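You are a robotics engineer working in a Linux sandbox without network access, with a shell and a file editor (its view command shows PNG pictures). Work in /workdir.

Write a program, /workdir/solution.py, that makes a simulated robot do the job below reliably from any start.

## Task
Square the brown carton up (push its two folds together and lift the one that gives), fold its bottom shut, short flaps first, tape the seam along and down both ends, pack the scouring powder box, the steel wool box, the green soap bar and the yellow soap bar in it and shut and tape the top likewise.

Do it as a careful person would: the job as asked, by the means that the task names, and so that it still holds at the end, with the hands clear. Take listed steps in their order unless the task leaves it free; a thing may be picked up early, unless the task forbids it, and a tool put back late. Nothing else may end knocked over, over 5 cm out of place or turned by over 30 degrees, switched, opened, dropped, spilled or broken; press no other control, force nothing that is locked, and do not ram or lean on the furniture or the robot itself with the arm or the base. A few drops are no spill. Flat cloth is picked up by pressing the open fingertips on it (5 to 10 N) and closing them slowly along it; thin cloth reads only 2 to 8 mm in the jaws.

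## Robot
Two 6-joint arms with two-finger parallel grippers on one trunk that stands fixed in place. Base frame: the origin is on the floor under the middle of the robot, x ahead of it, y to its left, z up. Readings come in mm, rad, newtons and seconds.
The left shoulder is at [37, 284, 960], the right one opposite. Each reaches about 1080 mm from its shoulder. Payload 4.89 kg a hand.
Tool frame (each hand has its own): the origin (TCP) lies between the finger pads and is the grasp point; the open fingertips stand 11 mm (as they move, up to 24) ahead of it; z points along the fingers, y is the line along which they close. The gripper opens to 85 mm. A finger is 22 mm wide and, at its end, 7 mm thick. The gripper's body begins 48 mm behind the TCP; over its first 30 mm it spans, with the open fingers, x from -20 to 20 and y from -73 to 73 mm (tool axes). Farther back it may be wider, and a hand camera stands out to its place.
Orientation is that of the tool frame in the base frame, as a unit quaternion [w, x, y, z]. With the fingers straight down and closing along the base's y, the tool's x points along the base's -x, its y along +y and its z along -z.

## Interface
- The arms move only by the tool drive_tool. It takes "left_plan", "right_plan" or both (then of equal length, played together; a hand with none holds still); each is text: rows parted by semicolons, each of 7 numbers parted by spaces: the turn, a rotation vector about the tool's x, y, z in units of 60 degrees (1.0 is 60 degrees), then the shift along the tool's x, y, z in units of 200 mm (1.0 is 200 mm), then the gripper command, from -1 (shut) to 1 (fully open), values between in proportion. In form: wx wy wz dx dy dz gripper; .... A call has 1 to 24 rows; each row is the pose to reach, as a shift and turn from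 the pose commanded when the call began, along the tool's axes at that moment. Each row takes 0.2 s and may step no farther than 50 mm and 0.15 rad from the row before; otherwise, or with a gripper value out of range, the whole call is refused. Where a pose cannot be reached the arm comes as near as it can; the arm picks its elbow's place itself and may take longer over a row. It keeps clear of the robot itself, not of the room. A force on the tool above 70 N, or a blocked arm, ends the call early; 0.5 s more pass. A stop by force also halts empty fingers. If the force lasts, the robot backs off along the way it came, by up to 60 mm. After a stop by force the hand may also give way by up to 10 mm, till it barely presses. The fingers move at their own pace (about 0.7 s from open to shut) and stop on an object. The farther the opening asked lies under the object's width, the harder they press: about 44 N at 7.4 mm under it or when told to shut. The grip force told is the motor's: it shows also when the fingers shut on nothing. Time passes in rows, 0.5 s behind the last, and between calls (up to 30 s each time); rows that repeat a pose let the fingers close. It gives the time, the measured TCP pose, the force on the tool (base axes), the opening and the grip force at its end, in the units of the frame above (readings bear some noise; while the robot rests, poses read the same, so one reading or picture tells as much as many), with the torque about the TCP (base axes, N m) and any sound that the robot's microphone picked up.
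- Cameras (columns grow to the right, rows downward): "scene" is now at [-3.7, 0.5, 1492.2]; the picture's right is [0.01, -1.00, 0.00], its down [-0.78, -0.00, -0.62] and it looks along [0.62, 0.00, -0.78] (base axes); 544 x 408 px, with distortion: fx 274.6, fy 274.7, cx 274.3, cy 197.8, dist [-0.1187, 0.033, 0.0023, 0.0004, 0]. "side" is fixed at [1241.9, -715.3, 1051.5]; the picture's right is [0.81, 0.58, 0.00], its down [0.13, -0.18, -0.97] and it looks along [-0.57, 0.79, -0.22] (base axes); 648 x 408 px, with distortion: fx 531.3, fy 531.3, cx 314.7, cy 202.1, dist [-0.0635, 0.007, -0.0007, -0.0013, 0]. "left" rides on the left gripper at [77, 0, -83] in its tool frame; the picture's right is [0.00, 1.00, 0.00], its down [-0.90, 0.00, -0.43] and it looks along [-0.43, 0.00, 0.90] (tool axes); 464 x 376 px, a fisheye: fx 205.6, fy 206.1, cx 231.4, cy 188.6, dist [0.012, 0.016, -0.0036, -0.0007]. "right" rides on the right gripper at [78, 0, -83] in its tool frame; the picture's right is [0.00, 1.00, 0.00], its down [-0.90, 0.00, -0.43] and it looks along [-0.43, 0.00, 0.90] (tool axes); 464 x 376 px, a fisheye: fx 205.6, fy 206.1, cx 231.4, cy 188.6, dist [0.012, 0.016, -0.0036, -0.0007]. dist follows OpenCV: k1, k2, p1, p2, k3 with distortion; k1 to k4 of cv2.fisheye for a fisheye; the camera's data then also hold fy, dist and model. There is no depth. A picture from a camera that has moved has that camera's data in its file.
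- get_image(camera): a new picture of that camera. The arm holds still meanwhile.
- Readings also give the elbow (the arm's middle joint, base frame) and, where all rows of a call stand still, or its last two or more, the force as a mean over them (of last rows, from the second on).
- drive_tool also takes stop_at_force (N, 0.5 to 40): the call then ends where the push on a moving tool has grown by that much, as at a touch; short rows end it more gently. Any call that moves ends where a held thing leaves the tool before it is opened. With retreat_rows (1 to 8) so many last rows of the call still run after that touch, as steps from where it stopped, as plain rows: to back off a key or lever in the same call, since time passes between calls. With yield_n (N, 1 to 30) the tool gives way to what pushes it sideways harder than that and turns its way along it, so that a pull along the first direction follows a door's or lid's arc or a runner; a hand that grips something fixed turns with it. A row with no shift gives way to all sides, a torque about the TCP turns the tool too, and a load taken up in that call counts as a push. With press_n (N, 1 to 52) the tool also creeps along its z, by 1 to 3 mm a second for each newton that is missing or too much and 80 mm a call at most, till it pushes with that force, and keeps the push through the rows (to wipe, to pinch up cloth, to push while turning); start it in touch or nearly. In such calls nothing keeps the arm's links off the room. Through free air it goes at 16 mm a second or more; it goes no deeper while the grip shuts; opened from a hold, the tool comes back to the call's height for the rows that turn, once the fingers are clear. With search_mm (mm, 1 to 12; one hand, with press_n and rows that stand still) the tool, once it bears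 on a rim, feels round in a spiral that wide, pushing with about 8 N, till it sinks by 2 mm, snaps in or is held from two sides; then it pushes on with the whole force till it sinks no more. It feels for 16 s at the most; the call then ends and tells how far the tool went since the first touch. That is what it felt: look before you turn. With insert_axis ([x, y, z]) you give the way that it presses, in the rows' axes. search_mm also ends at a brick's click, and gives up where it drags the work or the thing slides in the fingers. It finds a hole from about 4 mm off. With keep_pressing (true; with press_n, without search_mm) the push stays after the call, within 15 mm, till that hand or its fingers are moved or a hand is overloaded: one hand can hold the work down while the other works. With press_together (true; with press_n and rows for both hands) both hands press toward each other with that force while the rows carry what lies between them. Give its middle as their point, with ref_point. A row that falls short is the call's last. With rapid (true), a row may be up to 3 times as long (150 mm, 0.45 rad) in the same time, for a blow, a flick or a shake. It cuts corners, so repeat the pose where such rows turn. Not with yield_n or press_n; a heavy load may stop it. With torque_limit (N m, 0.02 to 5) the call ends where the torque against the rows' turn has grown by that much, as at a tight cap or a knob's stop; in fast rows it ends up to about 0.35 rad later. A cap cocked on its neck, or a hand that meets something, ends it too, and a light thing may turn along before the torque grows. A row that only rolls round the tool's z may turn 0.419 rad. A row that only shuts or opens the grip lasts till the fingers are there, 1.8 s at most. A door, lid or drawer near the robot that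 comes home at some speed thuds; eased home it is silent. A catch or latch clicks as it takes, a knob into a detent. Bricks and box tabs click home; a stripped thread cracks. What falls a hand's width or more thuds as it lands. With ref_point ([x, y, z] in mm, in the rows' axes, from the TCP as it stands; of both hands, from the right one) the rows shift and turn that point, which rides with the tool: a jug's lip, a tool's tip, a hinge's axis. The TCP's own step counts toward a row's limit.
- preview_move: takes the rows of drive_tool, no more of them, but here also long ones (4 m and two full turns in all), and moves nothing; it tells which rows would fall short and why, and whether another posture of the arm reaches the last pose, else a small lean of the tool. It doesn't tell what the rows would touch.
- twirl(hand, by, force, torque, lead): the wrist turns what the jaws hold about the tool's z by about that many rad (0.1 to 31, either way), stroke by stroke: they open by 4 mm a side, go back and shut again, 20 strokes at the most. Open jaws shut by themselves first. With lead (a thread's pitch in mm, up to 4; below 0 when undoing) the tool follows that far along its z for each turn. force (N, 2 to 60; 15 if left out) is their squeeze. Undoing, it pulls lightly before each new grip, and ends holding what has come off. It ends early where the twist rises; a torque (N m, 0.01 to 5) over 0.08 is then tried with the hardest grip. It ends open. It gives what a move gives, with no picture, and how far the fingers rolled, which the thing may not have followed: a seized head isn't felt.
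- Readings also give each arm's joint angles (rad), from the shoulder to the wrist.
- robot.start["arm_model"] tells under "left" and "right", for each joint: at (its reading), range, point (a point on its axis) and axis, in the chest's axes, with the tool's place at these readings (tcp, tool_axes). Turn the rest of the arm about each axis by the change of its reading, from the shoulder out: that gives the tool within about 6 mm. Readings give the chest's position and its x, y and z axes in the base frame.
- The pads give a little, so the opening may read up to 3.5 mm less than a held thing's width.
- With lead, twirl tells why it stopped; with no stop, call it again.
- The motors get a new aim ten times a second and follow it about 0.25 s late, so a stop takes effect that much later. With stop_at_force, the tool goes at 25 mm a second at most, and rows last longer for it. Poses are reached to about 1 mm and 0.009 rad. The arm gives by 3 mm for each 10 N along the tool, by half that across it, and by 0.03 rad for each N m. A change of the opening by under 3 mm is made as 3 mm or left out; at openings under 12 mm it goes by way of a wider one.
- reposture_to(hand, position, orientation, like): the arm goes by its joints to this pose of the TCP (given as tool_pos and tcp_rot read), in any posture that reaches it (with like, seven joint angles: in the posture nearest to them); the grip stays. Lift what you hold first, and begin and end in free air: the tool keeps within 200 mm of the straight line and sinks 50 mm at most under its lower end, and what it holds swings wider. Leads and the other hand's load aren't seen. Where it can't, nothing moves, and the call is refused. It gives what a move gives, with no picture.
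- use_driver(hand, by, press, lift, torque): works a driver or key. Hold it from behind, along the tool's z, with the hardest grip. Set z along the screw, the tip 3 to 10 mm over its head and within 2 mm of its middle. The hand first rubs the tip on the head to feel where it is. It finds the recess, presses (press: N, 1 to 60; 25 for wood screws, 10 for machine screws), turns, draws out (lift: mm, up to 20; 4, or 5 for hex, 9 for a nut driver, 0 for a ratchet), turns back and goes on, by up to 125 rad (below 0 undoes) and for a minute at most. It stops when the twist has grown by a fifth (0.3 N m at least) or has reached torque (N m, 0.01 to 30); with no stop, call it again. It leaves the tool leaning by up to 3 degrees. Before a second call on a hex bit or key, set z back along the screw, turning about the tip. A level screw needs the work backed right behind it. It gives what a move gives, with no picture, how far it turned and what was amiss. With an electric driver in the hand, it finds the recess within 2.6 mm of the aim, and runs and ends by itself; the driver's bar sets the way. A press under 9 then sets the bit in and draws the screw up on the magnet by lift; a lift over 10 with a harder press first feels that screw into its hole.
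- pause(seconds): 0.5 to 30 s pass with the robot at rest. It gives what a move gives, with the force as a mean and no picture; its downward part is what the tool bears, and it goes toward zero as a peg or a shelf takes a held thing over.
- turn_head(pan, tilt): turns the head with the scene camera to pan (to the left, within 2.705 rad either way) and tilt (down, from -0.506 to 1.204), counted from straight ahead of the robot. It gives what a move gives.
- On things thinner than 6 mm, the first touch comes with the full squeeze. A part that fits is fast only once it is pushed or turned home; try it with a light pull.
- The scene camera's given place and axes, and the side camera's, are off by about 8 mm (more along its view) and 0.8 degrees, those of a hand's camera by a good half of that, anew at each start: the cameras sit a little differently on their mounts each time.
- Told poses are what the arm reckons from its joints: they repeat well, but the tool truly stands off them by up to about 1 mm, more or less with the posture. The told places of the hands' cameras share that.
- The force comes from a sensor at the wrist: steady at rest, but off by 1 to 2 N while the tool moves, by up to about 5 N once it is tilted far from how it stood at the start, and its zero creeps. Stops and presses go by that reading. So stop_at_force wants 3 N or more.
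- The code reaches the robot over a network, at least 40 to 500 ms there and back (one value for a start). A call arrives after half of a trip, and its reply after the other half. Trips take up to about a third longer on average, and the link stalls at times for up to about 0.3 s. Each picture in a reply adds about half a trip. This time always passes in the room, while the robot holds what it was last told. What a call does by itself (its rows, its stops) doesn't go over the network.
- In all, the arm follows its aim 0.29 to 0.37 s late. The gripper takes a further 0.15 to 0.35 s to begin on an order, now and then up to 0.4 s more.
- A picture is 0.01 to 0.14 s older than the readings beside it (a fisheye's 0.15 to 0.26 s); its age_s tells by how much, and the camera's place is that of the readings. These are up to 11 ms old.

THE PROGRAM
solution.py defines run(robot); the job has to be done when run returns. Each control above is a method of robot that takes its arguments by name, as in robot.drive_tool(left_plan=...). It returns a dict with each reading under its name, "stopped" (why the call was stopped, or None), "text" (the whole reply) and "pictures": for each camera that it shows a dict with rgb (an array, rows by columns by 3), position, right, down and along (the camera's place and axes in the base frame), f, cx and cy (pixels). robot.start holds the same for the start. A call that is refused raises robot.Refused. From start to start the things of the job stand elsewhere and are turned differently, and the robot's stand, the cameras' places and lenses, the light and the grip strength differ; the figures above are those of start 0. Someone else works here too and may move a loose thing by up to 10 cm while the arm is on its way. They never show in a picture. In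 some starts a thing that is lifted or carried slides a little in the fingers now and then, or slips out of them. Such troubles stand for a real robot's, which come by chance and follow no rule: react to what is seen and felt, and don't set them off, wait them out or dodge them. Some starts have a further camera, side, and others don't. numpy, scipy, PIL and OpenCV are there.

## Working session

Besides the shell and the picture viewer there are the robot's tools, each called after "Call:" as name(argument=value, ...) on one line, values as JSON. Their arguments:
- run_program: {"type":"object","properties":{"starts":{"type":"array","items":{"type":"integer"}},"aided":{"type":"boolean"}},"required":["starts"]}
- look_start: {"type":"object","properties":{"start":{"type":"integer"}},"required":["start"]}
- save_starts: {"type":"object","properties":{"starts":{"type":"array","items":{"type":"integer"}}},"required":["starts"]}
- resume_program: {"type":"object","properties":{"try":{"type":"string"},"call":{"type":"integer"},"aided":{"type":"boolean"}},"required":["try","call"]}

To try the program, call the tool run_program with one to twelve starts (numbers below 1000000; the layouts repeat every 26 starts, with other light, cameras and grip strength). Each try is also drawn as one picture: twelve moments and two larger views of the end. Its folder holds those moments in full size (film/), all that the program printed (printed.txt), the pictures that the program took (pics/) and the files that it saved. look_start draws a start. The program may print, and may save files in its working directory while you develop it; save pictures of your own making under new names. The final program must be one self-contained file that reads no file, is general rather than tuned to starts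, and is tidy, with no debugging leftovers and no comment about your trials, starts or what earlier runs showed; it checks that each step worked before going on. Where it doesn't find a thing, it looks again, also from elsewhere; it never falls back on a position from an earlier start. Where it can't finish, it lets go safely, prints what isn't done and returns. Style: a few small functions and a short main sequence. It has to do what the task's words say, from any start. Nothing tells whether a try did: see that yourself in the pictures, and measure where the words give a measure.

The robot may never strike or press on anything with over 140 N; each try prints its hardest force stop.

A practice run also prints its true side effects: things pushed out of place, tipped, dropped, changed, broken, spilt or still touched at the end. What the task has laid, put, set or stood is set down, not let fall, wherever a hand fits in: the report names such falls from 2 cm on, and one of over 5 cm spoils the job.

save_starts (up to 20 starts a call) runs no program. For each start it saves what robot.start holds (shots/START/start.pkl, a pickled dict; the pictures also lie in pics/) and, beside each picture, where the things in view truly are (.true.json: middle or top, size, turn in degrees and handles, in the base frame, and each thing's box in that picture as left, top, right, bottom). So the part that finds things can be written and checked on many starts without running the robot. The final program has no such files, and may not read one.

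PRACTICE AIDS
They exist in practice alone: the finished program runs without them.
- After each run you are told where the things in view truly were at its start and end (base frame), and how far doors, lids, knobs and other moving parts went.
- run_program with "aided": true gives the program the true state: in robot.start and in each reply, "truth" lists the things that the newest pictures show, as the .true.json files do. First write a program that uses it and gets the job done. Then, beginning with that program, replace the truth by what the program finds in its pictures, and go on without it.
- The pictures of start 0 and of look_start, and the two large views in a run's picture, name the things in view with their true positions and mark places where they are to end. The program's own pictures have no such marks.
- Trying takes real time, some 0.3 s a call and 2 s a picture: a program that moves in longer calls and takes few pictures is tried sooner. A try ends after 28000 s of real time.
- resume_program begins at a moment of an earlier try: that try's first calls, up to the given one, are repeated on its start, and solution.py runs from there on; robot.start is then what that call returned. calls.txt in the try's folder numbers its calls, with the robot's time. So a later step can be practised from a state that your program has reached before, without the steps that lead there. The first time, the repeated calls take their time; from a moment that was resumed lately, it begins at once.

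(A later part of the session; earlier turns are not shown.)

```bash
cd /workdir && cat src/d_arm.py src/e_bot.py src/f_poses.py
```

```text
# ---------------------------------------------------------------- the arms' shape and reach

L, R = 'left', 'right'
OTHER = {L: R, R: L}
MIRROR = {L: np.array([1, -1, 1]), R: np.ones(3)}
SHOULDER = np.array([60, -420, 960])
UPPER_ARM, FOREARM, WRIST_ASIDE, WRIST_ON, HAND = 425, 392, 134, 100, 242
JOINT_RANGE = np.array([[-1.2, -1.0, 0.0, -1.1, 0.15, -3.05], [1.6, 1.9, 2.8, 4.7, 2.9, 3.05]])
HAND_CAMERA = np.array([77, 0, -83])
PARKED = {L: pose((440, 330, 1090), (0.45, -0.3, -0.85), -X), R: pose((470, -420, 1090), (0.45, 0.3, -0.85), -X)}


def ahead(opening):
    """How far the fingertips stand ahead of the TCP."""
    return np.interp(opening, [0, 20, 40, 60, 85], [24, 23.5, 21.3, 18, 11])


def dot(a, b):
    return np.sum(a * b, -1)


def arm_plane(swing):
    zero = 0 * swing
    return np.stack([np.cos(swing), np.sin(swing), zero], -1), np.stack([-np.sin(swing), np.cos(swing), zero], -1)


def joints_for(side, T):
    """Joint angles for tool poses, and the slack in reach and joint range (below 0: not reachable)."""
    x, z, place = (T[..., :3, i] * MIRROR[side] for i in (0, 2, 3))
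    wrist = place - HAND * z - SHOULDER
    radius = np.maximum(norm(wrist[..., :2], axis=-1), WRIST_ASIDE)
    swing = np.arctan2(wrist[..., 1], wrist[..., 0]) - np.arcsin(WRIST_ASIDE / radius)
    out, aside = arm_plane(swing)
    link = unit(np.cross(z, aside))
    end = wrist - WRIST_ON * link - WRIST_ASIDE * aside
    bend = np.arccos(np.clip((dot(end, end) - UPPER_ARM ** 2 - FOREARM ** 2) / (2 * UPPER_ARM * FOREARM), -1, 1))
    lift = np.arctan2(dot(end, out), end[..., 2]) - np.angle(UPPER_ARM + FOREARM * np.exp(1j * bend))
    nod = (lift + bend + np.arctan2(link[..., 2], dot(link, out)) + 1.33) % (2 * np.pi) - 1.33
    roll = np.arctan2(dot(np.cross(x, link), z), -dot(link, x))
    joints = np.stack([swing, lift, bend, nod, np.arccos(np.clip(dot(z, aside), -1, 1)), roll], -1)
    in_range = np.minimum(joints - JOINT_RANGE[0], JOINT_RANGE[1] - joints).min(-1)
    return joints, np.min([UPPER_ARM + FOREARM - 1 - norm(end, axis=-1), 200 * in_range, radius - 200], 0)


def in_reach(side, T):
    """A tool pose, leaned toward the shoulder by the few degrees that the arm may need to reach it."""
    axis = np.cross(Z, SHOULDER * MIRROR[side] - T[:3, 3])
    leaned = np.array([turn(axis, angle, T[:3, 3]) @ T for angle in range(15)])
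    return leaned[np.argmax(joints_for(side, leaned)[1] > 0)]


def links(side, joints):
    """Tool poses for joint angles, and the centres of the spheres that cover the arm."""
    swing, lift, bend, nod, tilt, roll = np.moveaxis(joints[..., None], -2, 0)
    out, aside = arm_plane(swing[..., 0])
    upper, fore, link = (np.sin(a) * out + np.cos(a) * Z for a in (lift, lift + bend, lift + bend - nod + np.pi / 2))
    elbow = SHOULDER + UPPER_ARM * upper
    end = elbow + FOREARM * fore
    z = np.cross(aside, link) * np.sin(tilt) + aside * np.cos(tilt)
    x = -link * np.cos(roll) - np.cross(z, link) * np.sin(roll)
    x, z, place = (v * MIRROR[side] for v in (x, z, end + WRIST_ASIDE * aside + WRIST_ON * link + HAND * z))
    T = np.zeros(x.shape[:-1] + (4, 4)) + np.eye(4)
    T[..., :3, :] = np.stack([x, np.cross(z, x), z, place], -1)
    centres = ([elbow + 145 * aside - d * upper for d in (0, 90, 180)] + [end - d * fore for d in range(65, 400, 65)]
               + [end + d * aside for d in (-10, 55)] + [end + WRIST_ASIDE * aside + d * link for d in (-15, 45)])
    return T, np.stack(centres, -2) * MIRROR[side]


ARM_RADII = [75, 60, 55, 45, 45, 45, 45, 55, 62, 50, 45, 50, 45]


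def hand_spheres(opening):
    """Rows of x, y, z and radius in the tool frame: first the fingers, then the body, the wrist and the camera."""
    half, tip = opening / 2, ahead(opening)
    finger = [(6, half + 4, tip - 5, 5), (-6, half + 4, tip - 5, 5), (0, half + 6, tip - 24, 10),
              (0, half + 14, tip - 48, 15), (0, 48 + half / 5, -60, 18), (0, 20, -66, 22)]
    return np.array([(x, y * s, z, r) for x, y, z, r in finger for s in (1, -1)]
                    + [(0, 0, z, 43) for z in (-110, -155, -200)]
                    + [(0, 0, -255, 50), (85, 0, -92, 27), (55, 0, -118, 18), (-48, 0, -107, 25)])


def body(side, joints, opening, load=()):
    """Centres and radii of the spheres that cover an arm, its hand and what that holds."""
    T, arm = links(side, joints)
    hand = np.vstack([hand_spheres(opening), *load])
    centres = hand[:, :3] @ np.swapaxes(T[..., :3, :3], -1, -2) + T[..., None, :3, 3]
    return np.concatenate([centres, arm], -2), np.r_[hand[:, 3], ARM_RADII]


def clearance(spheres, solids):
    """The least distance from spheres to solids, each given as frame, low corner, high corner."""
    least = np.inf
    for frame, low, high in solids:
        local = at(inv(frame), spheres[0])
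        beyond = np.maximum(np.subtract(low, local), local - high)
        least = np.minimum(least, norm(np.maximum(beyond, 0), axis=-1) + np.minimum(beyond.max(-1), 0) - spheres[1])
    return least.min(-1)


def separation(one, other):
    squares = dot(one[0], one[0])[..., None] + dot(other[0], other[0])[..., None, :]
    distances = np.sqrt(abs(squares - 2 * one[0] @ np.swapaxes(other[0], -1, -2)))
    return (distances - one[1][:, None] - other[1]).min((-1, -2))


def search(merit, mean, spread, rounds=6, count=150):
    """Looks for the numbers with the highest merit by ever narrower sampling; gives merit and numbers."""
    random = np.random.default_rng(0)
    best, root = np.array([mean], float), np.diag(spread)
    for _ in range(rounds):
        tries = np.vstack([best, best[:3].mean(0) + random.standard_normal((count, len(spread))) @ root.T])
        merits = merit(tries)
        best = tries[np.argsort(-merits)[:count // 10]]
        root = np.linalg.cholesky(0.8 * np.atleast_2d(np.cov(best.T)) + 0.2 * root @ root.T)
    return merits.max(), best[0]


def polyline(corners, steps):
    shares = np.linspace(0, 1, steps + 1)[1:, None]
    points = corners[..., :-1, None, :] + shares * np.diff(corners, axis=-2)[..., None, :]
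    return points.reshape(corners.shape[:-2] + (-1, corners.shape[-1]))


def route(start, goal, room):
    """Joint angles that lead from start to goal such that room(joints), the clearance, stays ample; or None."""
    ends = room(np.array([start, goal]))
    lever = np.array([700, 700, 500, 300, 300, 120])

    def corners(detours):
        via = detours[:, :12].reshape(-1, 2, 6) + detours[:, None, 12:18]
        via += [start, goal] + np.clip(detours[:, 18:, None], 0, 1) * [goal - start, start - goal]
        return np.concatenate([via[:, :1] * 0 + start, via, via[:, :1] * 0 + goal], 1)

    def lack(path):
        wanted = [min(e, 35) + norm((path - q) * lever, axis=-1) / 6 for e, q in zip(ends, (start, goal))]
        return np.maximum(np.minimum(np.minimum(*wanted), 35) - room(path), 0).max(-1)

    def merit(detours):
        way = corners(detours)
        return -norm(np.diff(way, axis=1) * lever, axis=-1).sum(1) - 40 * lack(polyline(way, 12))

    straight = np.r_[np.zeros(18), 0.3, 0.3]
    for wide, rounds in ((0, 0), (0.12, 8), (0.3, 14), (0.5, 20)):
        detour = search(merit, straight, [wide / 2] * 12 + [wide] * 6 + [0.3] * 2, rounds)[1] if wide else straight
        path = polyline(corners(detour[None])[0], 40)
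        if lack(path) < 5 or wide and room(path).min() > min(12, ends.min() - 3):
            return path
    return None


# ---------------------------------------------------------------- driving the robot


class Trouble(Exception):
    """A step did not work."""


Load = collections.namedtuple('Load', 'name frame grasp spheres')


def tool_pose(reply, side):
    T = shift(reply[side + '_tool_pos'])
    T[:3, :3] = Rotation.from_quat(np.roll(reply[side + '_tcp_rot'], -1)).as_matrix()
    return T


class Bot:
    """The robot, with the poses last commanded and what is known of the things round it."""

    def __init__(self, robot):
        self.robot, self.reply = robot, robot.start
        self.aim = {side: self.tool(side) for side in (L, R)}
        self.opening = {side: min(85, self.width(side)) for side in (L, R)}
        self.loads = {}
        self.corrections = dict.fromkeys((L, R, 'scene'), (0, 0, 0))
        self.idle, self.holding_down = {L, R}, set()
        self.solids = {}
        self.note('robot', np.eye(4))
        self.sounds, self.gun_home, self.failures = '', None, 0
        self.table = 740  # the usual height of a table, till it is felt

    def tool(self, side):
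        return tool_pose(self.reply, side)

    def width(self, side):
        return self.reply[side + '_gripper_width']

    def force(self, side):
        return np.array(self.reply[side + '_wrist_force'])

    def look(self, camera):
        return Picture(self.robot.get_image(camera=camera)['pictures'][camera], self.corrections[camera])

    def drive(self, rows, **options):
        """Plays a list of poses for each hand that moves. After a stop, a hand that holds flaps presses anew."""
        def text(side, T):
            step = inv(self.aim[side]) @ T
            numbers = (*rotvec(step) / np.radians(60), *step[:3, 3] / 200, self.opening[side] / 42.5 - 1)
            return ' '.join(f'{n:.5f}' for n in numbers)

        plans = {side + '_plan': '; '.join(text(side, T) for T in poses) for side, poses in rows.items()}
        try:
            self.reply = self.robot.drive_tool(**plans, **options)
        except self.robot.Refused as refusal:
            raise Trouble(f'a move was refused ({refusal})') from refusal
        self.sounds += self.reply.get('heard', '')
        stopped = self.reply['stopped'] or next((key for key in self.reply if 'out of reach' in key), '')
        pressing_rows = {side: [self.aim[side]] for side in self.holding_down - set(rows)}
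        for side in (L, R):
            self.aim[side] = self.tool(side) if stopped else rows.get(side, [self.aim[side]])[-1]
        if stopped and pressing_rows:
            self.drive(pressing_rows)
        return stopped

    def move(self, paths, openings=(), pace=45, hold=0, **options):
        """Takes hands together through their poses, at pace mm a row. Tells whether a touch ended it."""
        self.opening.update(openings)
        self.idle -= set(paths)
        paths = {side: [self.aim[side]] + [in_reach(side, T) for T in np.reshape(path, (-1, 4, 4))]
                 for side, path in paths.items()}
        rows = {side: [] for side in paths}
        for legs in zip(*(zip(path, path[1:]) for path in paths.values())):
            count = 1 + int(np.max([np.divide(gap(*leg), (pace, min(8.2, pace / 3))) for leg in legs]))
            for side, leg in zip(paths, legs):
                rows[side] += [between(*leg, (i + 1) / count) for i in range(count)]
        rows = {side: poses + poses[-1:] * hold for side, poses in rows.items()}
        while any(rows.values()):
            stopped, done = self.drive({side: poses[:24] for side, poses in rows.items()}, **options), 24
            self.check_loads(stopped)
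            if 'as much as was asked' in stopped:
                return True
            if 'held thing left' in stopped:
                done = int(stopped.split()[3]) - 1
            elif stopped:
                raise Trouble(stopped)
            rows = {side: poses[done:] for side, poses in rows.items()}
        return False

    def check_loads(self, stopped):
        for side, load in list(self.loads.items()):
            empty = self.width(side) < 10 or self.reply[side + '_gripper_force'] < 3
            if empty or 'held thing left' in stopped and side + ' hand' in stopped:
                del self.loads[side]
                self.note(load.name, shift((self.aim[side] - load.frame @ load.grasp)[:3, 3] * (1, 1, 0)) @ load.frame)
                raise Trouble(f'the {load.name} slipped out of the hand')

    def grip(self, side, opening):
        self.move({side: self.aim[side]}, {side: opening}, hold=2)
        return self.width(side)

    def back_off(self, *sides, by=60):
        self.move({side: self.aim[side] @ shift(0, 0, -by) for side in sides})
        self.idle |= set(sides)

    def rise(self, side, by=60):
        self.move({side: shift(by * Z) @ self.aim[side]})

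    def note(self, name, frame, boxes=None):
        """Keeps where a thing is, and the boxes that cover it."""
        self.solids[name] = [(frame, low, high) for low, high in boxes or COVERS[name]]
        return frame

    def frame(self, name):
        return self.solids[name][0][0]

    def free_hands(self):
        return [side for side in (L, R) if side not in self.holding_down and side not in self.loads]

    def obstacles(self, *without):
        return [solid for name, parts in self.solids.items() if name not in without for solid in parts]

    def joints(self, side):
        return joints_for(side, self.aim[side])[0]

    def spheres(self, side, joints=None):
        load = self.loads[side].spheres if side in self.loads else ()
        return body(side, self.joints(side) if joints is None else joints, self.opening[side], load)

    def room(self, side, joints):
        """The clearance of an arm at these joint angles from all things and from the other arm."""
        spheres = self.spheres(side, joints)
        return np.minimum(clearance(spheres, self.obstacles()), separation(spheres, self.spheres(OTHER[side])))

    def travel(self, side, goal, opening=None):
        """Takes a hand through free air to a pose. An idle arm that is in its way is parked first."""
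        other = OTHER[side]
        if opening is not None:
            self.opening[side] = opening
        end, slack = joints_for(side, in_reach(side, goal))
        if other in self.idle and separation(self.spheres(side, np.linspace(self.joints(side), end, 9)),
                                             self.spheres(other)).min() < 30:
            self.idle -= {side}
            self.park(other)
        path = route(self.joints(side), end, lambda joints: self.room(side, joints)) if slack > -1 else None
        if path is None:
            raise Trouble(f'there is no free way for the {side} arm')
        poses, kept = links(side, path)[0], [self.aim[side]]
        for T, after in zip(poses, poses[1:]):
            if not close(kept[-1], after, 45, 8.2):
                kept.append(T)
        self.move({side: kept[1:] + [goal]})

    def park(self, *sides):
        for side in sides:
            if not close(self.aim[side], PARKED[side], 5, 5):
                self.travel(side, PARKED[side])


# ---------------------------------------------------------------- how the hands stand in each step
#
# A stance is a tool pose with an opening. A beat holds the stances of the hands at one moment.
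# Squaring is told in the frame of fold A: the folds A, B and C lie at x = 0, 220 and 370.
# Folding and taping are told in the frame of the rim: between the long flaps' creases, x along the seam.

GRASP = shift(-42, -19, 29) @ turn(Y, -30) @ pose((0, 0, 0), -Z, X)
GUN_LOAD = np.c_[at(inv(GRASP), [(36, 7, 29), (120, -40, 29), (-90, -19, 29), (-135, -19, 29)]), [58, 40, 22, 22]]


def leaning(toward, angle):
    """Where the fingers point when the hand leans toward a side."""
    return -Z * cosd(angle) - toward * sind(angle)


def tips_on(place, normal, z, x, opening):
    """The stance in which both fingertips just touch a surface."""
    T = pose(place, z, x)
    return shift(11 * abs(T[:3, 0] @ normal) * normal) @ T @ shift(0, 0, -ahead(opening)), opening


def pressing(place, toward, lean, opening):
    return tips_on(place, Z, leaning(toward, lean), toward, opening)


def behind_fold(lean, off=0):
    return pose((-3 - off, 0, 1.5 + 22 * sind(lean)), leaning(-X, lean), -X) @ shift(11, 0, -ahead(40)), 40


def against_fold(x, z, lean=0):
    return pose((x, 0, z), leaning(-X, lean), X) @ shift(11, 0, 10 - ahead(40)), 40


def lifting_fold(angle, ease=0):
    """Follows fold C when the end wall has risen by an angle, pushing it toward fold A."""
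    fold = np.array([220 + 150 * cosd(angle), 150 * sind(angle)])
    x, z = fold + unit(fold) * (ease + np.interp(angle, [7, 12, 20, 40, 90], [-19, -13, -8, -3, 3]))
    return against_fold(x, z + np.interp(angle, [30, 90], [4.5, -0.5]), np.degrees(np.arctan2(*fold[::-1])) - 3)


def pushing_wall(angle):
    reach, rise = (150, -4) if angle < 90 else (135, 14 - 4 * cosd(angle))
    return against_fold(220 + reach * cosd(angle) + 4 * sind(angle), reach * sind(angle) + rise,
                        np.interp(angle, [35, 70], [-25, 0]))


def pinning_flap(y=-110, z=4):
    return pressing((150, y, z), -Y, 42, 40)


def on_flap(outward, angle, reach):
    """A point of the outer face of the flap on one side, and that face's normal."""
    crease = outward * (112, 77, 0) - 4 * abs(outward[0]) * Z
    normal = outward * cosd(angle) + Z * sind(angle)
    return crease + reach * (Z * cosd(angle) - outward * sind(angle)) + 2 * normal, normal


def folding(outward, angle, reach, opening):
    return tips_on(*on_flap(outward, angle, reach), leaning(outward, 35), outward, opening)


def hooking_flap(angle, reach):
    """The open hand hooks the far short flap with the inside of a finger."""
    T = pose(on_flap(X, angle, reach)[0], leaning(X, np.interp(angle, [0, 60], [10, 0])), -Y)
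    return shift(-22 * Y) @ T @ shift(0, 42.5, -ahead(85)), 85


def folding_short_flaps(angle):
    return {L: folding(-X, angle + 0.1 * max(angle - 50, 0), 49, 60), R: hooking_flap(angle, 34)}


def spanning_flaps(z=-2):
    return pressing((0, -22, z), -Y, 0, 85)


def pinching_flap(angle):
    return turn(X, angle, (0, 77, 0)) @ pose((-97, 77, 55), leaning(-X, 55), -X), 40


def straddling_seam(z=2):
    return pressing((-65, 0, z), -X, 20, 75)


def beside_seam(z=2):
    return pressing((0, 52, z), Y, 40, 60)


def rolling(x, z, pitch):
    """The gun stands over the seam with its roller's axis at x, z and its head pitched down."""
    return pose((x, 0, z), -Y, (cosd(pitch), 0, -sind(pitch))) @ shift(-ROLLER) @ GRASP, 0


def hugging(normal, aside, swing, cone):
    """Both fingertips on a wall, in the carton's own frame; the hand lies on a cone round the wall's normal."""
    z = -normal * cosd(cone) + (Z * cosd(swing) + np.cross(normal, Z) * sind(swing)) * sind(cone)
    return tips_on(normal * OUTSIDE + aside * abs(np.cross(normal, Z)), normal, z, normal, 40)


HUGS = {tuple(normal): np.array([[hugging(normal, aside, swing, cone)[0] for swing in range(0, 360, 12)
                                  for cone in (35, 48, 60, 68)] for aside in (-35, 0, 35)])
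        for normal in (X, -X, Y, -Y)}
FLAT_TOUCHES = [pressing((220, 0, 13), toward, lean, 85) for toward in (X, -X) for lean in (0, 15, 30)]
GUN_TOUCHES = [pressing(HUB + out * toward, toward, lean, opening)
               for out, opening in ((10, 55), (18, 46), (23, 38), (27, 32), (31, 26))
               for toward in (at(turn(Z, angle), X) for angle in range(40, 200, 10)) for lean in (30, 40, 48, 55)]
SQUARING = ([{L: behind_fold(0), R: against_fold(385, 12)}, {L: behind_fold(27), R: lifting_fold(86)}]
            + [{L: pinning_flap(), R: pushing_wall(angle)} for angle in (30, 80, 135)])
FOLDING = ([{**folding_short_flaps(-25), R: hooking_flap(-10, 70)}, folding_short_flaps(-25), folding_short_flaps(90)]
           + [{L: stance, R: spanning_flaps()}
              for stance in (pinching_flap(0), pinching_flap(55), folding(Y, 10, 55, 60))]
           + [{L: folding(Y, 90, 55, 60), R: stance} for stance in (spanning_flaps(100), folding(-Y, -25, 55, 40))]
           + [{L: straddling_seam(60), R: folding(-Y, 90, 55, 40)}])
TAPING = ([{L: straddling_seam(), R: rolling(*place)} for place in ((140, -55, 93), (126, 20, 93), (60, 12, 90))]
          + [{L: beside_seam(), R: rolling(*place)}
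             for place in ((0, 12, 75), (-132, 3, 30), (-122, -55, 25), (-170, -40, 54))])
```

```bash
cd /workdir && cat src/g_plan.py src/h_look.py
```

```text
# ---------------------------------------------------------------- choosing places and holds


def levels(rows, z):
    """Level frames at a height for rows of x, y and yaw."""
    return np.array([level(x, y, z, yaw) for x, y, yaw in rows])


def least(margins):
    """A soft minimum, so that the second tightest margin counts too."""
    return -12 * np.logaddexp.reduce(np.array(margins) / -12)


def ease(bot, side, poses, opening, without=(), load=()):
    """The spare reach and room, in mm, for an array of tool poses. Only the fingers may come down to table and tray."""
    joints, margin = joints_for(side, poses)
    near = margin > -30
    centres, radii = body(side, joints[near], opening, load)
    margin[near] = least([margin[near], clearance((centres, radii), bot.obstacles('table', 'tray', *without)),
                          clearance((centres[:, 8:], radii[8:]), bot.solids['table'] + bot.solids['tray'])])
    return margin


def ease_along(bot, side, poses, opening, without=()):
    """The same for ways of the tool; the first axis of poses runs along them."""
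    jerk = abs(np.diff(joints_for(side, poses)[0], axis=0)).max((0, -1))
    return np.minimum(ease(bot, side, poses, opening, without).min(0), 200 * (1.4 - jerk))


def beat_margins(bot, frames, beats, without=()):
    margins = []
    for beat in beats:
        stances = [(side, frames @ T, opening, GUN_LOAD if opening == 0 else ()) for side, (T, opening) in beat.items()]
        margins += [ease(bot, side, poses, opening, without, load) for side, poses, opening, load in stances]
        margins.append(separation(*(body(side, joints_for(side, poses)[0], opening, load)
                                    for side, poses, opening, load in stances)) + 10)
    return margins


def stand_margins(bot, frames, faces, footing, without):
    """How far a thing's faces keep from other things, and how far its footing lies within the table."""
    def placed(frames, points):
        return points @ np.swapaxes(frames[:, :3, :3], 1, 2) + frames[:, None, :3, 3]

    edges = edge_points(faces, point_counts(faces, 14))[0]
    feet = placed(inv(bot.frame('table')) @ frames, footing)
    pillars = [(frame, low - 100 * Z, high + 100 * Z) for frame, low, high in bot.obstacles('table', *without)]
    return [clearance((placed(frames, edges), 0), pillars), (np.divide(TABLE, 2) - abs(feet))[..., :2].min((1, 2))]


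def passage_margin(bot, name, goals, faces):
    """How far a thing keeps from the others while it is slid to each of the goals."""
    ways = np.array([between(bot.frame(name), goal, share) for goal in goals for share in (0.25, 0.5, 0.75)])
    return stand_margins(bot, ways, faces, faces[0], [name])[0].reshape(-1, 3).min(1)


def best_place(bot, margins, guess):
    """The level frame near a guess that leaves the widest margins; the guess itself if that is nearly as good."""
    def merit(rows):
        return least(margins(levels(rows, bot.table))) - norm((rows - row) * (1, 1, 3), axis=1) / 40

    row = np.array([*guess[:2, 3], yaw_of(guess)])
    highest, best = search(merit, row, (60, 60, 30), 9, 300)
    return levels([best if highest > merit(row[None])[0] + 4 else row], bot.table)[0]


def squaring_place(bot):
    def margins(frames):
        return (beat_margins(bot, frames, SQUARING, ['flat carton'])
                + stand_margins(bot, frames, outline, plate((0, -115, 0), 200 * X, 180 * Y), ['flat carton'])
                + [passage_margin(bot, 'flat carton', frames, outline[:1]) + 20])

    outline = [plate((0, -127, 4), 370 * X, 254 * Y), plate((-25, -30, 4), 432 * X, 60 * Y)]
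    return best_place(bot, margins, bot.frame('flat carton'))


def working_place(bot, rim):
    """Where the carton can be shut and taped, its rim being at a height."""
    def margins(frames):
        return (beat_margins(bot, frames @ shift(rim * Z), FOLDING + TAPING, ['carton', 'gun'])
                + stand_margins(bot, frames, [rectangle(228, 158, 4)], rectangle(228, 158), ['carton']))

    return best_place(bot, margins, level(*bot.frame('carton')[:3, 3], -25))


def best_touch(bot, name, way, touches):
    """The hand and the stance with which a thing can be slid along a way; a wide stance steers it best."""
    poses, openings = map(np.array, zip(*touches))
    sides = bot.free_hands()
    margins = np.array([ease_along(bot, side, np.array(way)[:, None] @ poses, 60, [name]) for side in sides])
    merits = np.interp(margins, [-300, -2, 12, 100], [-900, 0, 4, 6]) + openings
    hand, touch = divmod(merits.argmax(), len(touches))
    return sides[hand], touches[touch]


def gun_place(bot):
    """Where the right hand can take the gun up: where it lies, or else a place that it can be slid to."""
    def grasp_margins(frames):
        return [ease(bot, R, frames @ shift(up * Z) @ GRASP, 50, ['gun']) for up in (0, 40)]

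    def margins(frames):
        room, footing = stand_margins(bot, frames, block(*COVERS['gun'][0]) + HANDLE, rectangle(160, 60), ['gun'])
        return [*(np.maximum(margin, margin / 4) for margin in grasp_margins(frames)),
                ease(bot, side, frames @ touch, opening, ['gun']), room - 25, footing]

    start = bot.frame('gun')
    side, (touch, opening) = best_touch(bot, 'gun', [start, start], GUN_TOUCHES)
    if np.min(grasp_margins(start[None])) > 3:
        return start
    if opening < 40:  # a narrow touch at the rim of the roll can only pull it straight
        return start @ shift(-35 * unit(touch[:3, 2] * (1, 1, 0)))
    return best_place(bot, margins, start)


def carry_way(start, goal, extent, table, steps):
    return [rested(between(start, goal, share), extent, table + 10) for share in np.linspace(0, 1, steps)]


def hug_margins(bot, side, wall, frames, extent, judge):
    """How well an arm takes each hug of a wall, with its hand's body clear of the carton."""
    hugs, hand = HUGS[tuple(wall)], hand_spheres(40)[8:]
    own = clearance((hand[:, :3] @ np.swapaxes(hugs[..., :3, :3], 2, 3) + hugs[..., None, :3, 3], hand[:, 3]),
                    [(np.eye(4), *extent)])
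    return np.minimum(judge(bot, side, np.array(frames)[:, None, None] @ hugs, 40, ['carton']), own + 15)


def best_hug(bot, start, goal, extent):
    """The best way for both hands to carry the carton between them: its margin and each hand's wall and pose."""
    way, options = np.array(carry_way(start, goal, extent, bot.table, 5)), [(-1000, None)]
    passage = stand_margins(bot, way[1:-1], block(*extent), np.eye(3), ['carton'])[0].min()
    for normal in (X, -X, Y, -Y):
        if (abs(way[:, 2, :3] @ normal) < 0.3).all() and (way[:, 1, :3] @ normal > 0).all():
            walls = {L: normal, R: -normal}
            margins = {side: hug_margins(bot, side, wall, [start @ shift(25 * wall), *way, goal @ shift(25 * wall)],
                                         extent, ease_along) for side, wall in walls.items()}
            options += [(min(passage, *(margins[side][i].max() for side in walls)),
                         {side: (wall, HUGS[tuple(wall)][i, margins[side][i].argmax()]) for side, wall in walls.items()})
                        for i in range(3)]
    return max(options, key=lambda option: option[0])


def likely_carries(bot, stops, extent):
    """For each pair of resting frames, the margin of the best hug that suits both."""
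    table = np.full((len(stops),) * 2, -1000.0)
    for normal in (X, -X, Y, -Y):
        apt = np.flatnonzero((abs(stops[:, 2, :3] @ normal) < 0.3) & (stops[:, 1, :3] @ normal > 0.2))
        hands = [hug_margins(bot, side, wall, stops[apt] @ shift(15 * wall), extent, ease)
                 for side, wall in ((L, normal), (R, -normal))]
        for i, left, right in zip(apt, *hands):
            shared = np.minimum(np.minimum(left, hands[0]).max(2), np.minimum(right, hands[1]).max(2))
            table[i, apt] = np.maximum(table[i, apt], shared.max(1))
    return np.where(np.einsum('aij,bij->ab', stops[:, :3, :3], stops[:, :3, :3]) > 0.5, table, -1000)


def carry_plan(bot, start, goal, extent):
    """The frames in which to set the carton down on its way to the goal, that one included."""
    sides = [turn(X, angle) for angle in (0, 90, 180, 270)] + [turn(Y, angle) for angle in (90, 270)]
    rows = np.random.default_rng(0).normal([*(start + goal)[:2, 3] / 2, 0], (50, 50, 360), (900, 3))
    stops = np.array([rested(T @ sides[i % 6], extent, bot.table) for i, T in enumerate(levels(rows, 0))])
    free = np.min(stand_margins(bot, stops, block(*extent), np.vstack(block(*SHUT_BOX)), ['carton']), 0) > 15
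    stops = np.array([start, goal, goal @ turn(Z, 180), *stops[free]])
    margins, tried = likely_carries(bot, stops, extent), set()
    while True:
        widths, paths, plans = margins[0], [[0, i] for i in range(len(stops))], []
        for carries in range(1, 5):
            plans += [(min(widths[end], 20) - 5 * carries, paths[end]) for end in (1, 2)]
            onward = np.minimum(widths[:, None], margins)
            widths, paths = onward.max(0), [paths[a] + [b] for b, a in enumerate(onward.argmax(0))]
        path = max(plans)[1]
        untried = set(zip(path, path[1:])) - tried
        if not untried:
            return list(stops[path[1:]])
        for a, b in untried:
            margins[a, b] = min(margins[a, b], best_hug(bot, stops[a], stops[b], extent)[0])
        tried |= untried


# ---------------------------------------------------------------- looking

FINDERS = {'tray': (find_tray, 0.4), 'flat carton': (find_flat_carton, 0.45), 'gun': (find_gun, 0.5),
           **{name: (functools.partial(find_good, name), 0.5) for name in GOODS}}


def look_at(bot, side, target, distance, swing):
    """A picture of a target by a hand's camera, swung round by an angle from its shoulder's side."""
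    if side not in bot.free_hands():
        return bot.look(side)
    home = unit((SHOULDER * MIRROR[side] - target) * (1, 1, 0))
    options = np.array(list(itertools.product(range(-60, 61, 20), range(-5, 56, 10), (0, 60, 120))))
    sights = [(leaning(at(turn(Z, swing + round_by), home), lean), distance + more) for round_by, lean, more in options]
    poses = np.array([pose(target - far * sight, sight, home) @ turn(Y, 13) @ shift(-HAND_CAMERA) for sight, far in sights])
    joints, slack = joints_for(side, poses)
    margins = np.minimum(np.minimum(slack, bot.room(side, joints)), 45)
    bot.travel(side, poses[np.argmax(margins - abs(options - (0, 30, 0)) @ (0.1, 0.2, 0.1))],
               None if side in bot.loads else 85)
    bot.idle.add(side)
    return bot.look(side)


def views(bot, sides, target, distance):
    """Gives ever more pictures of a target, taken from elsewhere, and the share of the usual score that will do."""
    pictures = []
    for swing, share in ((0, 1), (35, 0.8), (-35, 0.7)):
        pictures += [look_at(bot, side, target, distance + 2 * abs(swing), swing) for side in sides]
        yield pictures, share


def middle(bot, name):
    frame, low, high = bot.solids[name][0]
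    return at(frame, np.add(low, high) / 2)


def locate(bot, names, distance):
    """Finds things anew, round the places where they were last."""
    target = middle(bot, names[0])
    side = min(bot.free_hands(), key=lambda s: norm(bot.aim[s][:3, 3] - target) + norm(SHOULDER * MIRROR[s] - target))
    for pictures, share in views(bot, [side], target, distance):
        found = {name: FINDERS[name][0](pictures, bot.table, middle(bot, name), 200) for name in names}
        for name, (score, frame) in found.items():
            if score > share * FINDERS[name][1]:
                bot.note(name, frame)
        names = [name for name in names if bot.frame(name) is not found[name][1]]
        if not names:
            return
    raise Trouble(f'the {names[0]} is not to be seen')


def confirm(bot, name, side):
    """Looks from where a hand is whether a thing still lies where it was found."""
    find, needed = FINDERS[name]
    score, frame = find([bot.look(side)], bot.table, middle(bot, name), 150)
    moved = gap(bot.frame(name), frame)[0]
    if score > needed:
        bot.note(name, frame)
    if score < needed / 2 or moved > 15:
        raise Trouble(f'the {name} is no longer where it was')


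def locate_carton(bot, corners=(90,), doubt=2):
    """Finds the erected carton anew; gives the angle at its fold A, for which guesses and a doubt are given."""
    guess, *extent = bot.solids['carton'][0]
    for pictures, share in views(bot, (L, R), middle(bot, 'carton'), 400):
        score, frame, found = max((find_carton(pictures, bot.table, guess, extent, corner, (wide, doubt))
                                   for wide in (8, 45) for corner in corners), key=lambda result: result[0])
        if score > share * 0.5:
            outline = np.vstack(carton_faces(np.eye(4), extent, found))
            bot.note('carton', frame, [extent, (outline.min(0), outline.max(0))])
            return found
    raise Trouble('the carton is not to be seen')


def feel_table(bot):
    """The height of the table, felt at a bare place."""
    places = at(bot.frame('table'), list(itertools.product(range(-560, 300, 30), range(-360, 130, 30), [0])))
    poses = np.array([pressing(place, -X, 15, 20)[0] for place in places])
    margins = np.array([np.minimum(ease(bot, side, poses, 20), clearance((places[:, None], 0), bot.obstacles('table')))
                        for side in (L, R)])
    hand, best = divmod(margins.argmax(), len(places))
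    side = (L, R)[hand]
    bot.travel(side, shift(40 * Z) @ poses[best], 20)
    if not bot.move({side: shift(-40 * Z) @ poses[best]}, stop_at_force=4):
        raise Trouble('the table is not to be felt')
    height = bot.table + bot.aim[side][2, 3] - poses[best, 2, 3]
    bot.rise(side)
    bot.park(side)
    return height


def map_table(bot, pictures):
    table = find_table(pictures, bot.table)[1]
    leaflet = find_leaflet(pictures, table)[1]
    if table[:3, 1] @ leaflet[:3, 1] < 0:
        table = table @ turn(Z, 180)
    bot.note('clutter, wall and shelf', bot.note('table', table))
    bot.note('leaflet', leaflet @ turn(X, -25))
    for name, (find, _) in FINDERS.items():
        near = (middle(bot, 'tray'), 150) if name in GOODS else (table[:3, 3], 600)
        bot.note(name, find(pictures[:1] if name == 'gun' else pictures, bot.table, *near)[1])


def survey(bot):
    bot.move({side: shift((1090 - bot.aim[side][2, 3]) * Z) @ bot.aim[side] for side in (L, R)})
    bot.move(PARKED)
    bot.robot.turn_head(pan=0, tilt=0.8)
    for side in (L, R):
        sights = [(Picture(bot.robot.start['pictures'][side]), tool_pose(bot.robot.start, side)), (bot.look(side), bot.tool(side))]
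        bot.corrections[side] = max((camera_correction(*sight) for sight in sights), key=lambda result: result[0])[1]
    pictures = [bot.look(camera) for camera in ('scene', L, R)]
    map_table(bot, pictures)
    bot.table = feel_table(bot)
    map_table(bot, pictures)
    locate(bot, ['tray', *GOODS], 330)
```

```bash
cd /workdir && cat src/i_square.py src/j_seal.py
```

```text
# ---------------------------------------------------------------- sliding things, squaring and turning the carton


def take_stances(bot, frame, beat, up=0):
    """Takes the hands of a beat through free air to their stances, or to places above them."""
    for side, (T, opening) in beat.items():
        bot.travel(side, shift(up * Z) @ frame @ T, opening)


def play(bot, frame, beats, **options):
    """Takes the hands through beats that are told in a frame."""
    return bot.move({side: [frame @ beat[side][0] for beat in beats] for side in beats[0]}, **options)


def play_freely(bot, frame, beats, force=6):
    """The same where the hands are to meet nothing that resists with a force."""
    play(bot, frame, beats, stop_at_force=force)
    if not all(close(bot.aim[side], frame @ T, 4, 10) for side, (T, _) in beats[-1].items()):
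        raise Trouble('a hand met something where it should move freely')


def press_down(bot, side, within, depth):
    """Lowers a hand till it touches, and then by a depth more."""
    if not bot.move({side: shift(-within * Z) @ bot.aim[side]}, stop_at_force=4):
        raise Trouble(f'the {side} hand found nothing to press on')
    bot.move({side: shift(-depth * Z) @ bot.aim[side]})


def slide(bot, name, goal, touches, distance):
    """Slides a thing over the table to a goal under two fingertips, and finds it anew."""
    way = [between(bot.frame(name), goal, share) for share in np.linspace(0, 1, 5)]
    side, (touch, opening) = best_touch(bot, name, way, touches)
    take_stances(bot, way[0], {side: (touch, opening)}, up=15)
    press_down(bot, side, 35, 5)
    depth = shift((bot.aim[side] - way[0] @ touch)[2, 3] * Z)
    bot.move({side: [depth @ frame @ touch for frame in way]}, pace=15)
    bot.rise(side, 20)
    bot.idle.add(side)
    locate(bot, [name], distance)


def lay_carton_ready(bot):
    locate(bot, ['flat carton'], 400)
    goal = squaring_place(bot)
    for _ in range(4):
        if close(bot.frame('flat carton'), goal, 10, 3):
            return
        slide(bot, 'flat carton', goal, FLAT_TOUCHES, 400)
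    raise Trouble('the flat carton does not slide to its place')


def bring_gun_in_reach(bot):
    locate(bot, ['gun'], 300)
    if bot.gun_home is None:
        bot.gun_home = bot.frame('gun')
    for _ in range(4):
        goal = gun_place(bot)
        if close(bot.frame('gun'), goal, 10, 5):
            return
        slide(bot, 'gun', goal, GUN_TOUCHES, 300)


def open_carton(bot):
    """Pushes the two folds together and lifts the one that gives."""
    lay_carton_ready(bot)
    frame, push = bot.frame('flat carton'), 25 + 6 * bot.failures
    start = {L: behind_fold(0, 9), R: against_fold(385, 11.5)}
    take_stances(bot, frame, start, up=22)
    play_freely(bot, frame, [start])
    play(bot, frame, [{L: behind_fold(0)}])
    if not play(bot, frame, [{R: against_fold(350, 11.5)}], stop_at_force=5):
        raise Trouble('the fingers missed the folds')
    felt = frame @ shift(((inv(frame) @ bot.aim[R])[0, 3] - 381) * X)
    play(bot, felt, [{R: against_fold(370 - by, z)} for by, z in ((6, 12), (12, 23), (push, 23))], pace=3, hold=2)
    angles = (12, 16, 20, 25, 30, 40, 50, 60, 70, 78, 86)
    bot.move({L: [frame @ behind_fold(np.interp(angle, [40, 82], [0, 27]))[0] for angle in angles],
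              R: [felt @ lifting_fold(angle)[0] for angle in angles]}, pace=20)
    play(bot, felt, [{R: lifting_fold(angle, ease)} for angle, ease in ((78, 8), (58, 25), (35, 35))], pace=30)
    bot.back_off(L, R)
    del bot.solids['flat carton']
    bot.note('carton', frame @ shift(180, 0, 79) @ LYING, [TUBE])


def measure_corner(bot):
    """The angle at fold A of the opened carton, and that fold's frame."""
    corner = locate_carton(bot, (6, 30, 85), 12)
    frame = shift((bot.table - bot.frame('carton')[2, 3]) * Z) @ bot.frame('carton') @ inv(LYING)
    frame = frame @ shift((-110 - 77 * cosd(corner)) * X)
    if corner < 15:
        del bot.solids['carton']
        bot.note('flat carton', frame)
        raise Trouble('the carton still lies flat')
    return corner, frame


def overbend_walls(bot, corner, frame):
    """Pins a flap and leans the walls well past upright, since they spring back."""
    take_stances(bot, frame, {L: pinning_flap(-160, 25)})
    take_stances(bot, frame @ shift(25 * X), {R: pushing_wall(corner)})
    play(bot, frame, [{L: pinning_flap(y, 10)} for y in (-145, -110)], pace=15)
    press_down(bot, L, 20, 6)
    for start in (corner, 80, 80):
        play(bot, frame, [{R: pushing_wall(angle)} for angle in np.linspace(start, 137, 15)], hold=9)
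        play(bot, frame, [{R: pushing_wall(angle)} for angle in (130, 120, 110, 103, *range(98, 73, -2))])
    bot.back_off(L, R)
    bot.note('carton', frame @ shift(110, 0, 79) @ LYING, [TUBE])


def square_carton(bot):
    if 'flat carton' in bot.solids:
        open_carton(bot)
    for _ in range(3):
        corner, frame = measure_corner(bot)
        if corner > 86 - bot.failures:
            return
        overbend_walls(bot, corner, frame)
    raise Trouble('the carton does not stay square')


def carry_carton(bot, goal):
    """Takes the carton between the fingertips of both hands and sets it down in another frame."""
    def hands(frames, out):
        return {side: [frame @ shift(out * wall) @ T for frame in frames] for side, (wall, T) in hugs.items()}

    start, *extent = bot.solids['carton'][0]
    margin, hugs = best_hug(bot, start, goal, extent)
    if margin < -10:
        raise Trouble('the hands cannot take the carton between them')
    for side, (T,) in hands([start], 25).items():
        bot.travel(side, T, 40)
    free = bot.force(L) - bot.force(R)
    bot.move(hands([start], -2.5), pace=6, hold=2)
    log('   hug %.0f squeeze %.1f' % (margin, (bot.force(L) - bot.force(R) - free) @ start[:3, :3] @ hugs[L][0] / 2))
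    if (bot.force(L) - bot.force(R) - free) @ start[:3, :3] @ hugs[L][0] < 5:
        raise Trouble('the carton is not between the hands')
    bot.move(hands(carry_way(start, goal, extent, bot.table, 10), -2.5), pace=20)
    bot.move(hands([goal], -2.5), pace=4, hold=1)
    bot.move(hands([goal], 25), pace=8)
    bot.note('carton', goal, [extent])


def stand_carton(bot, attitude, rim):
    """Brings the carton to where it can be shut and taped, turned as given, its rim at a height."""
    locate_carton(bot)
    extent = bot.solids['carton'][0][1:]
    goal = rested(working_place(bot, rim) @ attitude, extent, bot.table)
    for stop in carry_plan(bot, bot.frame('carton'), goal, extent):
        carry_carton(bot, stop)
        locate_carton(bot)
        if not close(bot.frame('carton'), stop, 20, 8):
            raise Trouble('the carton did not come to stand where it was set')


# ---------------------------------------------------------------- folding and taping


def rim_frame(bot):
    """The frame of the carton's upper rim, with x pointing away from the robot."""
    frame = bot.frame('carton')
    return level(*frame[:3, 3] + 50.5 * Z, (yaw_of(frame) + 90) % 180 - 90)


def push_flap(bot, side, outward, start, opening):
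    """Folds a long flap from outside and stays on it."""
    rim = rim_frame(bot)
    take_stances(bot, rim @ shift(25 * outward), {side: folding(outward, 0, 55, opening)})
    play(bot, rim, [{side: folding(outward, angle, 55, opening)} for angle in np.linspace(start, 96, 10)], pace=8, hold=2)


def fold_flaps(bot):
    """Folds the short flaps and holds them down while the first long flap is folded over them."""
    locate_carton(bot)
    rim = rim_frame(bot)
    take_stances(bot, rim, folding_short_flaps(-25), up=65)
    play_freely(bot, rim, [folding_short_flaps(-25)])
    play(bot, rim, [folding_short_flaps(angle) for angle in np.linspace(-10, 97, 16)], hold=2)
    if (bot.tool(L) - bot.aim[L])[2, 3] > 14:
        raise Trouble('the short flap does not fold down')
    play(bot, rim, [{R: stance} for stance in (hooking_flap(68, 34), hooking_flap(68, 63), spanning_flaps(-7))], pace=6)
    bot.back_off(L)
    take_stances(bot, rim @ shift(-45, 0, 20), {L: pinching_flap(0)})
    play_freely(bot, rim, [{L: pinching_flap(0), R: spanning_flaps(-7)}])
    if not 1 < bot.grip(L, 0) < 8:
        raise Trouble('the long flap is not between the fingers')
    play_freely(bot, rim, [{L: pinching_flap(angle)} for angle in range(5, 56, 5)], force=25)
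    bot.grip(L, 40)
    bot.move({L: rim @ shift(-50, 0, 10) @ pinching_flap(40)[0]})
    push_flap(bot, L, Y, 10, 60)
    bot.holding_down.add(L)
    bot.rise(R, 100)


def hold_flaps(bot, stance, depth):
    """The left hand presses the long flaps down in a stance; where it stands otherwise, it steps over."""
    rim, (above, opening) = rim_frame(bot), stance(55)
    if not close(bot.aim[L], rim @ stance(0)[0], 25, 10):
        bot.rise(L, 30)
        bot.move({L: rim @ shift(8 * Y) @ above}, {L: opening})
    play(bot, rim, [{L: stance(-depth)}], pace=12, hold=1)


def shut_flaps(bot, extent):
    """Folds the second long flap; the left hand then holds both long flaps down."""
    rim = rim_frame(bot)
    play(bot, rim, [{L: folding(Y, 100, 55, 60)}])
    push_flap(bot, R, -Y, 0, 40)
    hold_flaps(bot, straddling_seam, 4)
    bot.back_off(R)
    bot.note('carton', bot.frame('carton'), [extent])


def take(bot, side, name, grasp, width, squeeze, spheres):
    """Lowers a hand onto a thing, grips it and lifts it."""
    frame = bot.frame(name)
    play_freely(bot, frame, [{side: (grasp, None)}])
    if abs(bot.grip(side, width - squeeze) - width) > 5:
        raise Trouble(f'the {name} is not between the fingers')
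    bot.loads[side] = Load(name, frame, grasp, spheres)
    del bot.solids[name]
    bot.move({side: shift(50 * Z) @ bot.aim[side]}, pace=10)


def put_back(bot, side):
    """Sets what a hand holds down where it was taken."""
    name, frame, grasp, _ = bot.loads[side]
    bot.travel(side, shift(40 * Z) @ frame @ grasp)
    bot.move({side: shift(-10 * Z) @ frame @ grasp}, stop_at_force=8)
    del bot.loads[side]
    bot.grip(side, bot.width(side) + 25)
    bot.rise(side)
    bot.idle.add(side)
    bot.note(name, frame)


def take_gun(bot):
    bring_gun_in_reach(bot)
    take_stances(bot, bot.frame('gun'), {R: (GRASP, 50)}, up=50)
    confirm(bot, 'gun', R)
    take_stances(bot, bot.frame('gun'), {R: (GRASP, 50)}, up=45)
    take(bot, R, 'gun', GRASP, 22, 22, GUN_LOAD)


def gun_in_hand(bot):
    """Where the gun sits in the fingers, as the pose of the tool in the gun's frame."""
    def grasp(slide, sag, droop):
        return inv(shift(slide, 0, sag) @ turn(Y, droop, GRASP[:3, 3])) @ GRASP

    picture = bot.look(R)
    score, numbers = best_fit([picture], lambda *numbers: [at(bot.tool(R) @ inv(grasp(*numbers)), f) for f in GUN],
                              np.zeros(3), (4, 2, 4), RED, pitch=4)
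    log('   in hand', score, numbers)
    if score < 0.3:
        raise Trouble('the tape gun is not to be seen in the hand')
    return grasp(*numbers)


def roll(bot, poses, way, force, give):
    """Rolls the gun through poses, pressed along a way with a force; it gives by so many mm a newton."""
    bot.move({R: shift(-8 * way) @ poses[0]}, pace=15, hold=3)
    free, width, depth, bot.sounds = bot.force(R), bot.width(R), -3, ''
    for T in poses:
        for _ in range(8):
            bot.move({R: shift(depth * way) @ T}, pace=12, hold=2)
            lack = force + 0.4 * bot.failures - (free - bot.force(R)) @ way
            pried = bot.width(R) > width + 1
            depth += -1 if pried else give * lack
            if pried or lack < 0.15 * force:
                break
        if lack > 0.5 * force:
            raise Trouble('the roller does not bear on the carton')
    log('   rolled', bot.sounds, 'depth %.1f' % depth)
    if not bot.failures and bot.sounds.count('rip') < 0.5 * len(poses):
        raise Trouble('no tape comes off the roll')
    return depth


def tape_seam(bot):
    """Lays one strip up the far end, along the seam and down the near end, and cuts it there."""
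    def gun(*places):
        return [rim @ rolling(*place)[0] @ inv(GRASP) @ grasp for place in places]

    locate_carton(bot)
    rim, grasp = rim_frame(bot), GRASP
    take_gun(bot)
    hold_flaps(bot, straddling_seam, 7)
    bot.travel(R, *gun((150, -43, 93)))
    grasp = gun_in_hand(bot)
    depth = roll(bot, gun(*[(132, z, 93) for z in (-43, -31, -19, -7)]), -rim[:3, 0], 5.5, 1)
    rim = rim @ shift(np.clip(18 - depth, -8, 8) * X)
    bot.move({R: gun((126, 3, 93), (127, 15, 93), (118, 21, 93))}, pace=8)
    roll(bot, gun(*[(x, 14, 90) for x in (104, 82, 60)]), -Z, 8, 0.4)
    hold_flaps(bot, beside_seam, 6)
    roll(bot, gun(*[(x, 14, np.interp(x, [-104, 60], [50, 90])) for x in np.linspace(60, -104, 6)]), -Z, 8, 0.4)
    bot.move({R: gun((-112, 15, 50), (-125, 15, 40), (-132, 3, 30))}, pace=20)
    depth = roll(bot, gun(*[(-128, z, 25) for z in (-7, -19, -31, -42)]), rim[:3, 0], 5.5, 0.8)
    for pitch in (40, 48, 52, 56, 60):
        if not bot.sounds.endswith('snap'):
            bot.move({R: gun((depth - 129, -39, pitch))}, pace=6)
    bot.move({R: gun((-170, -30, 54))}, pace=15)
    log('   cut', bot.sounds)
    bot.holding_down.clear()
    bot.back_off(L)
```

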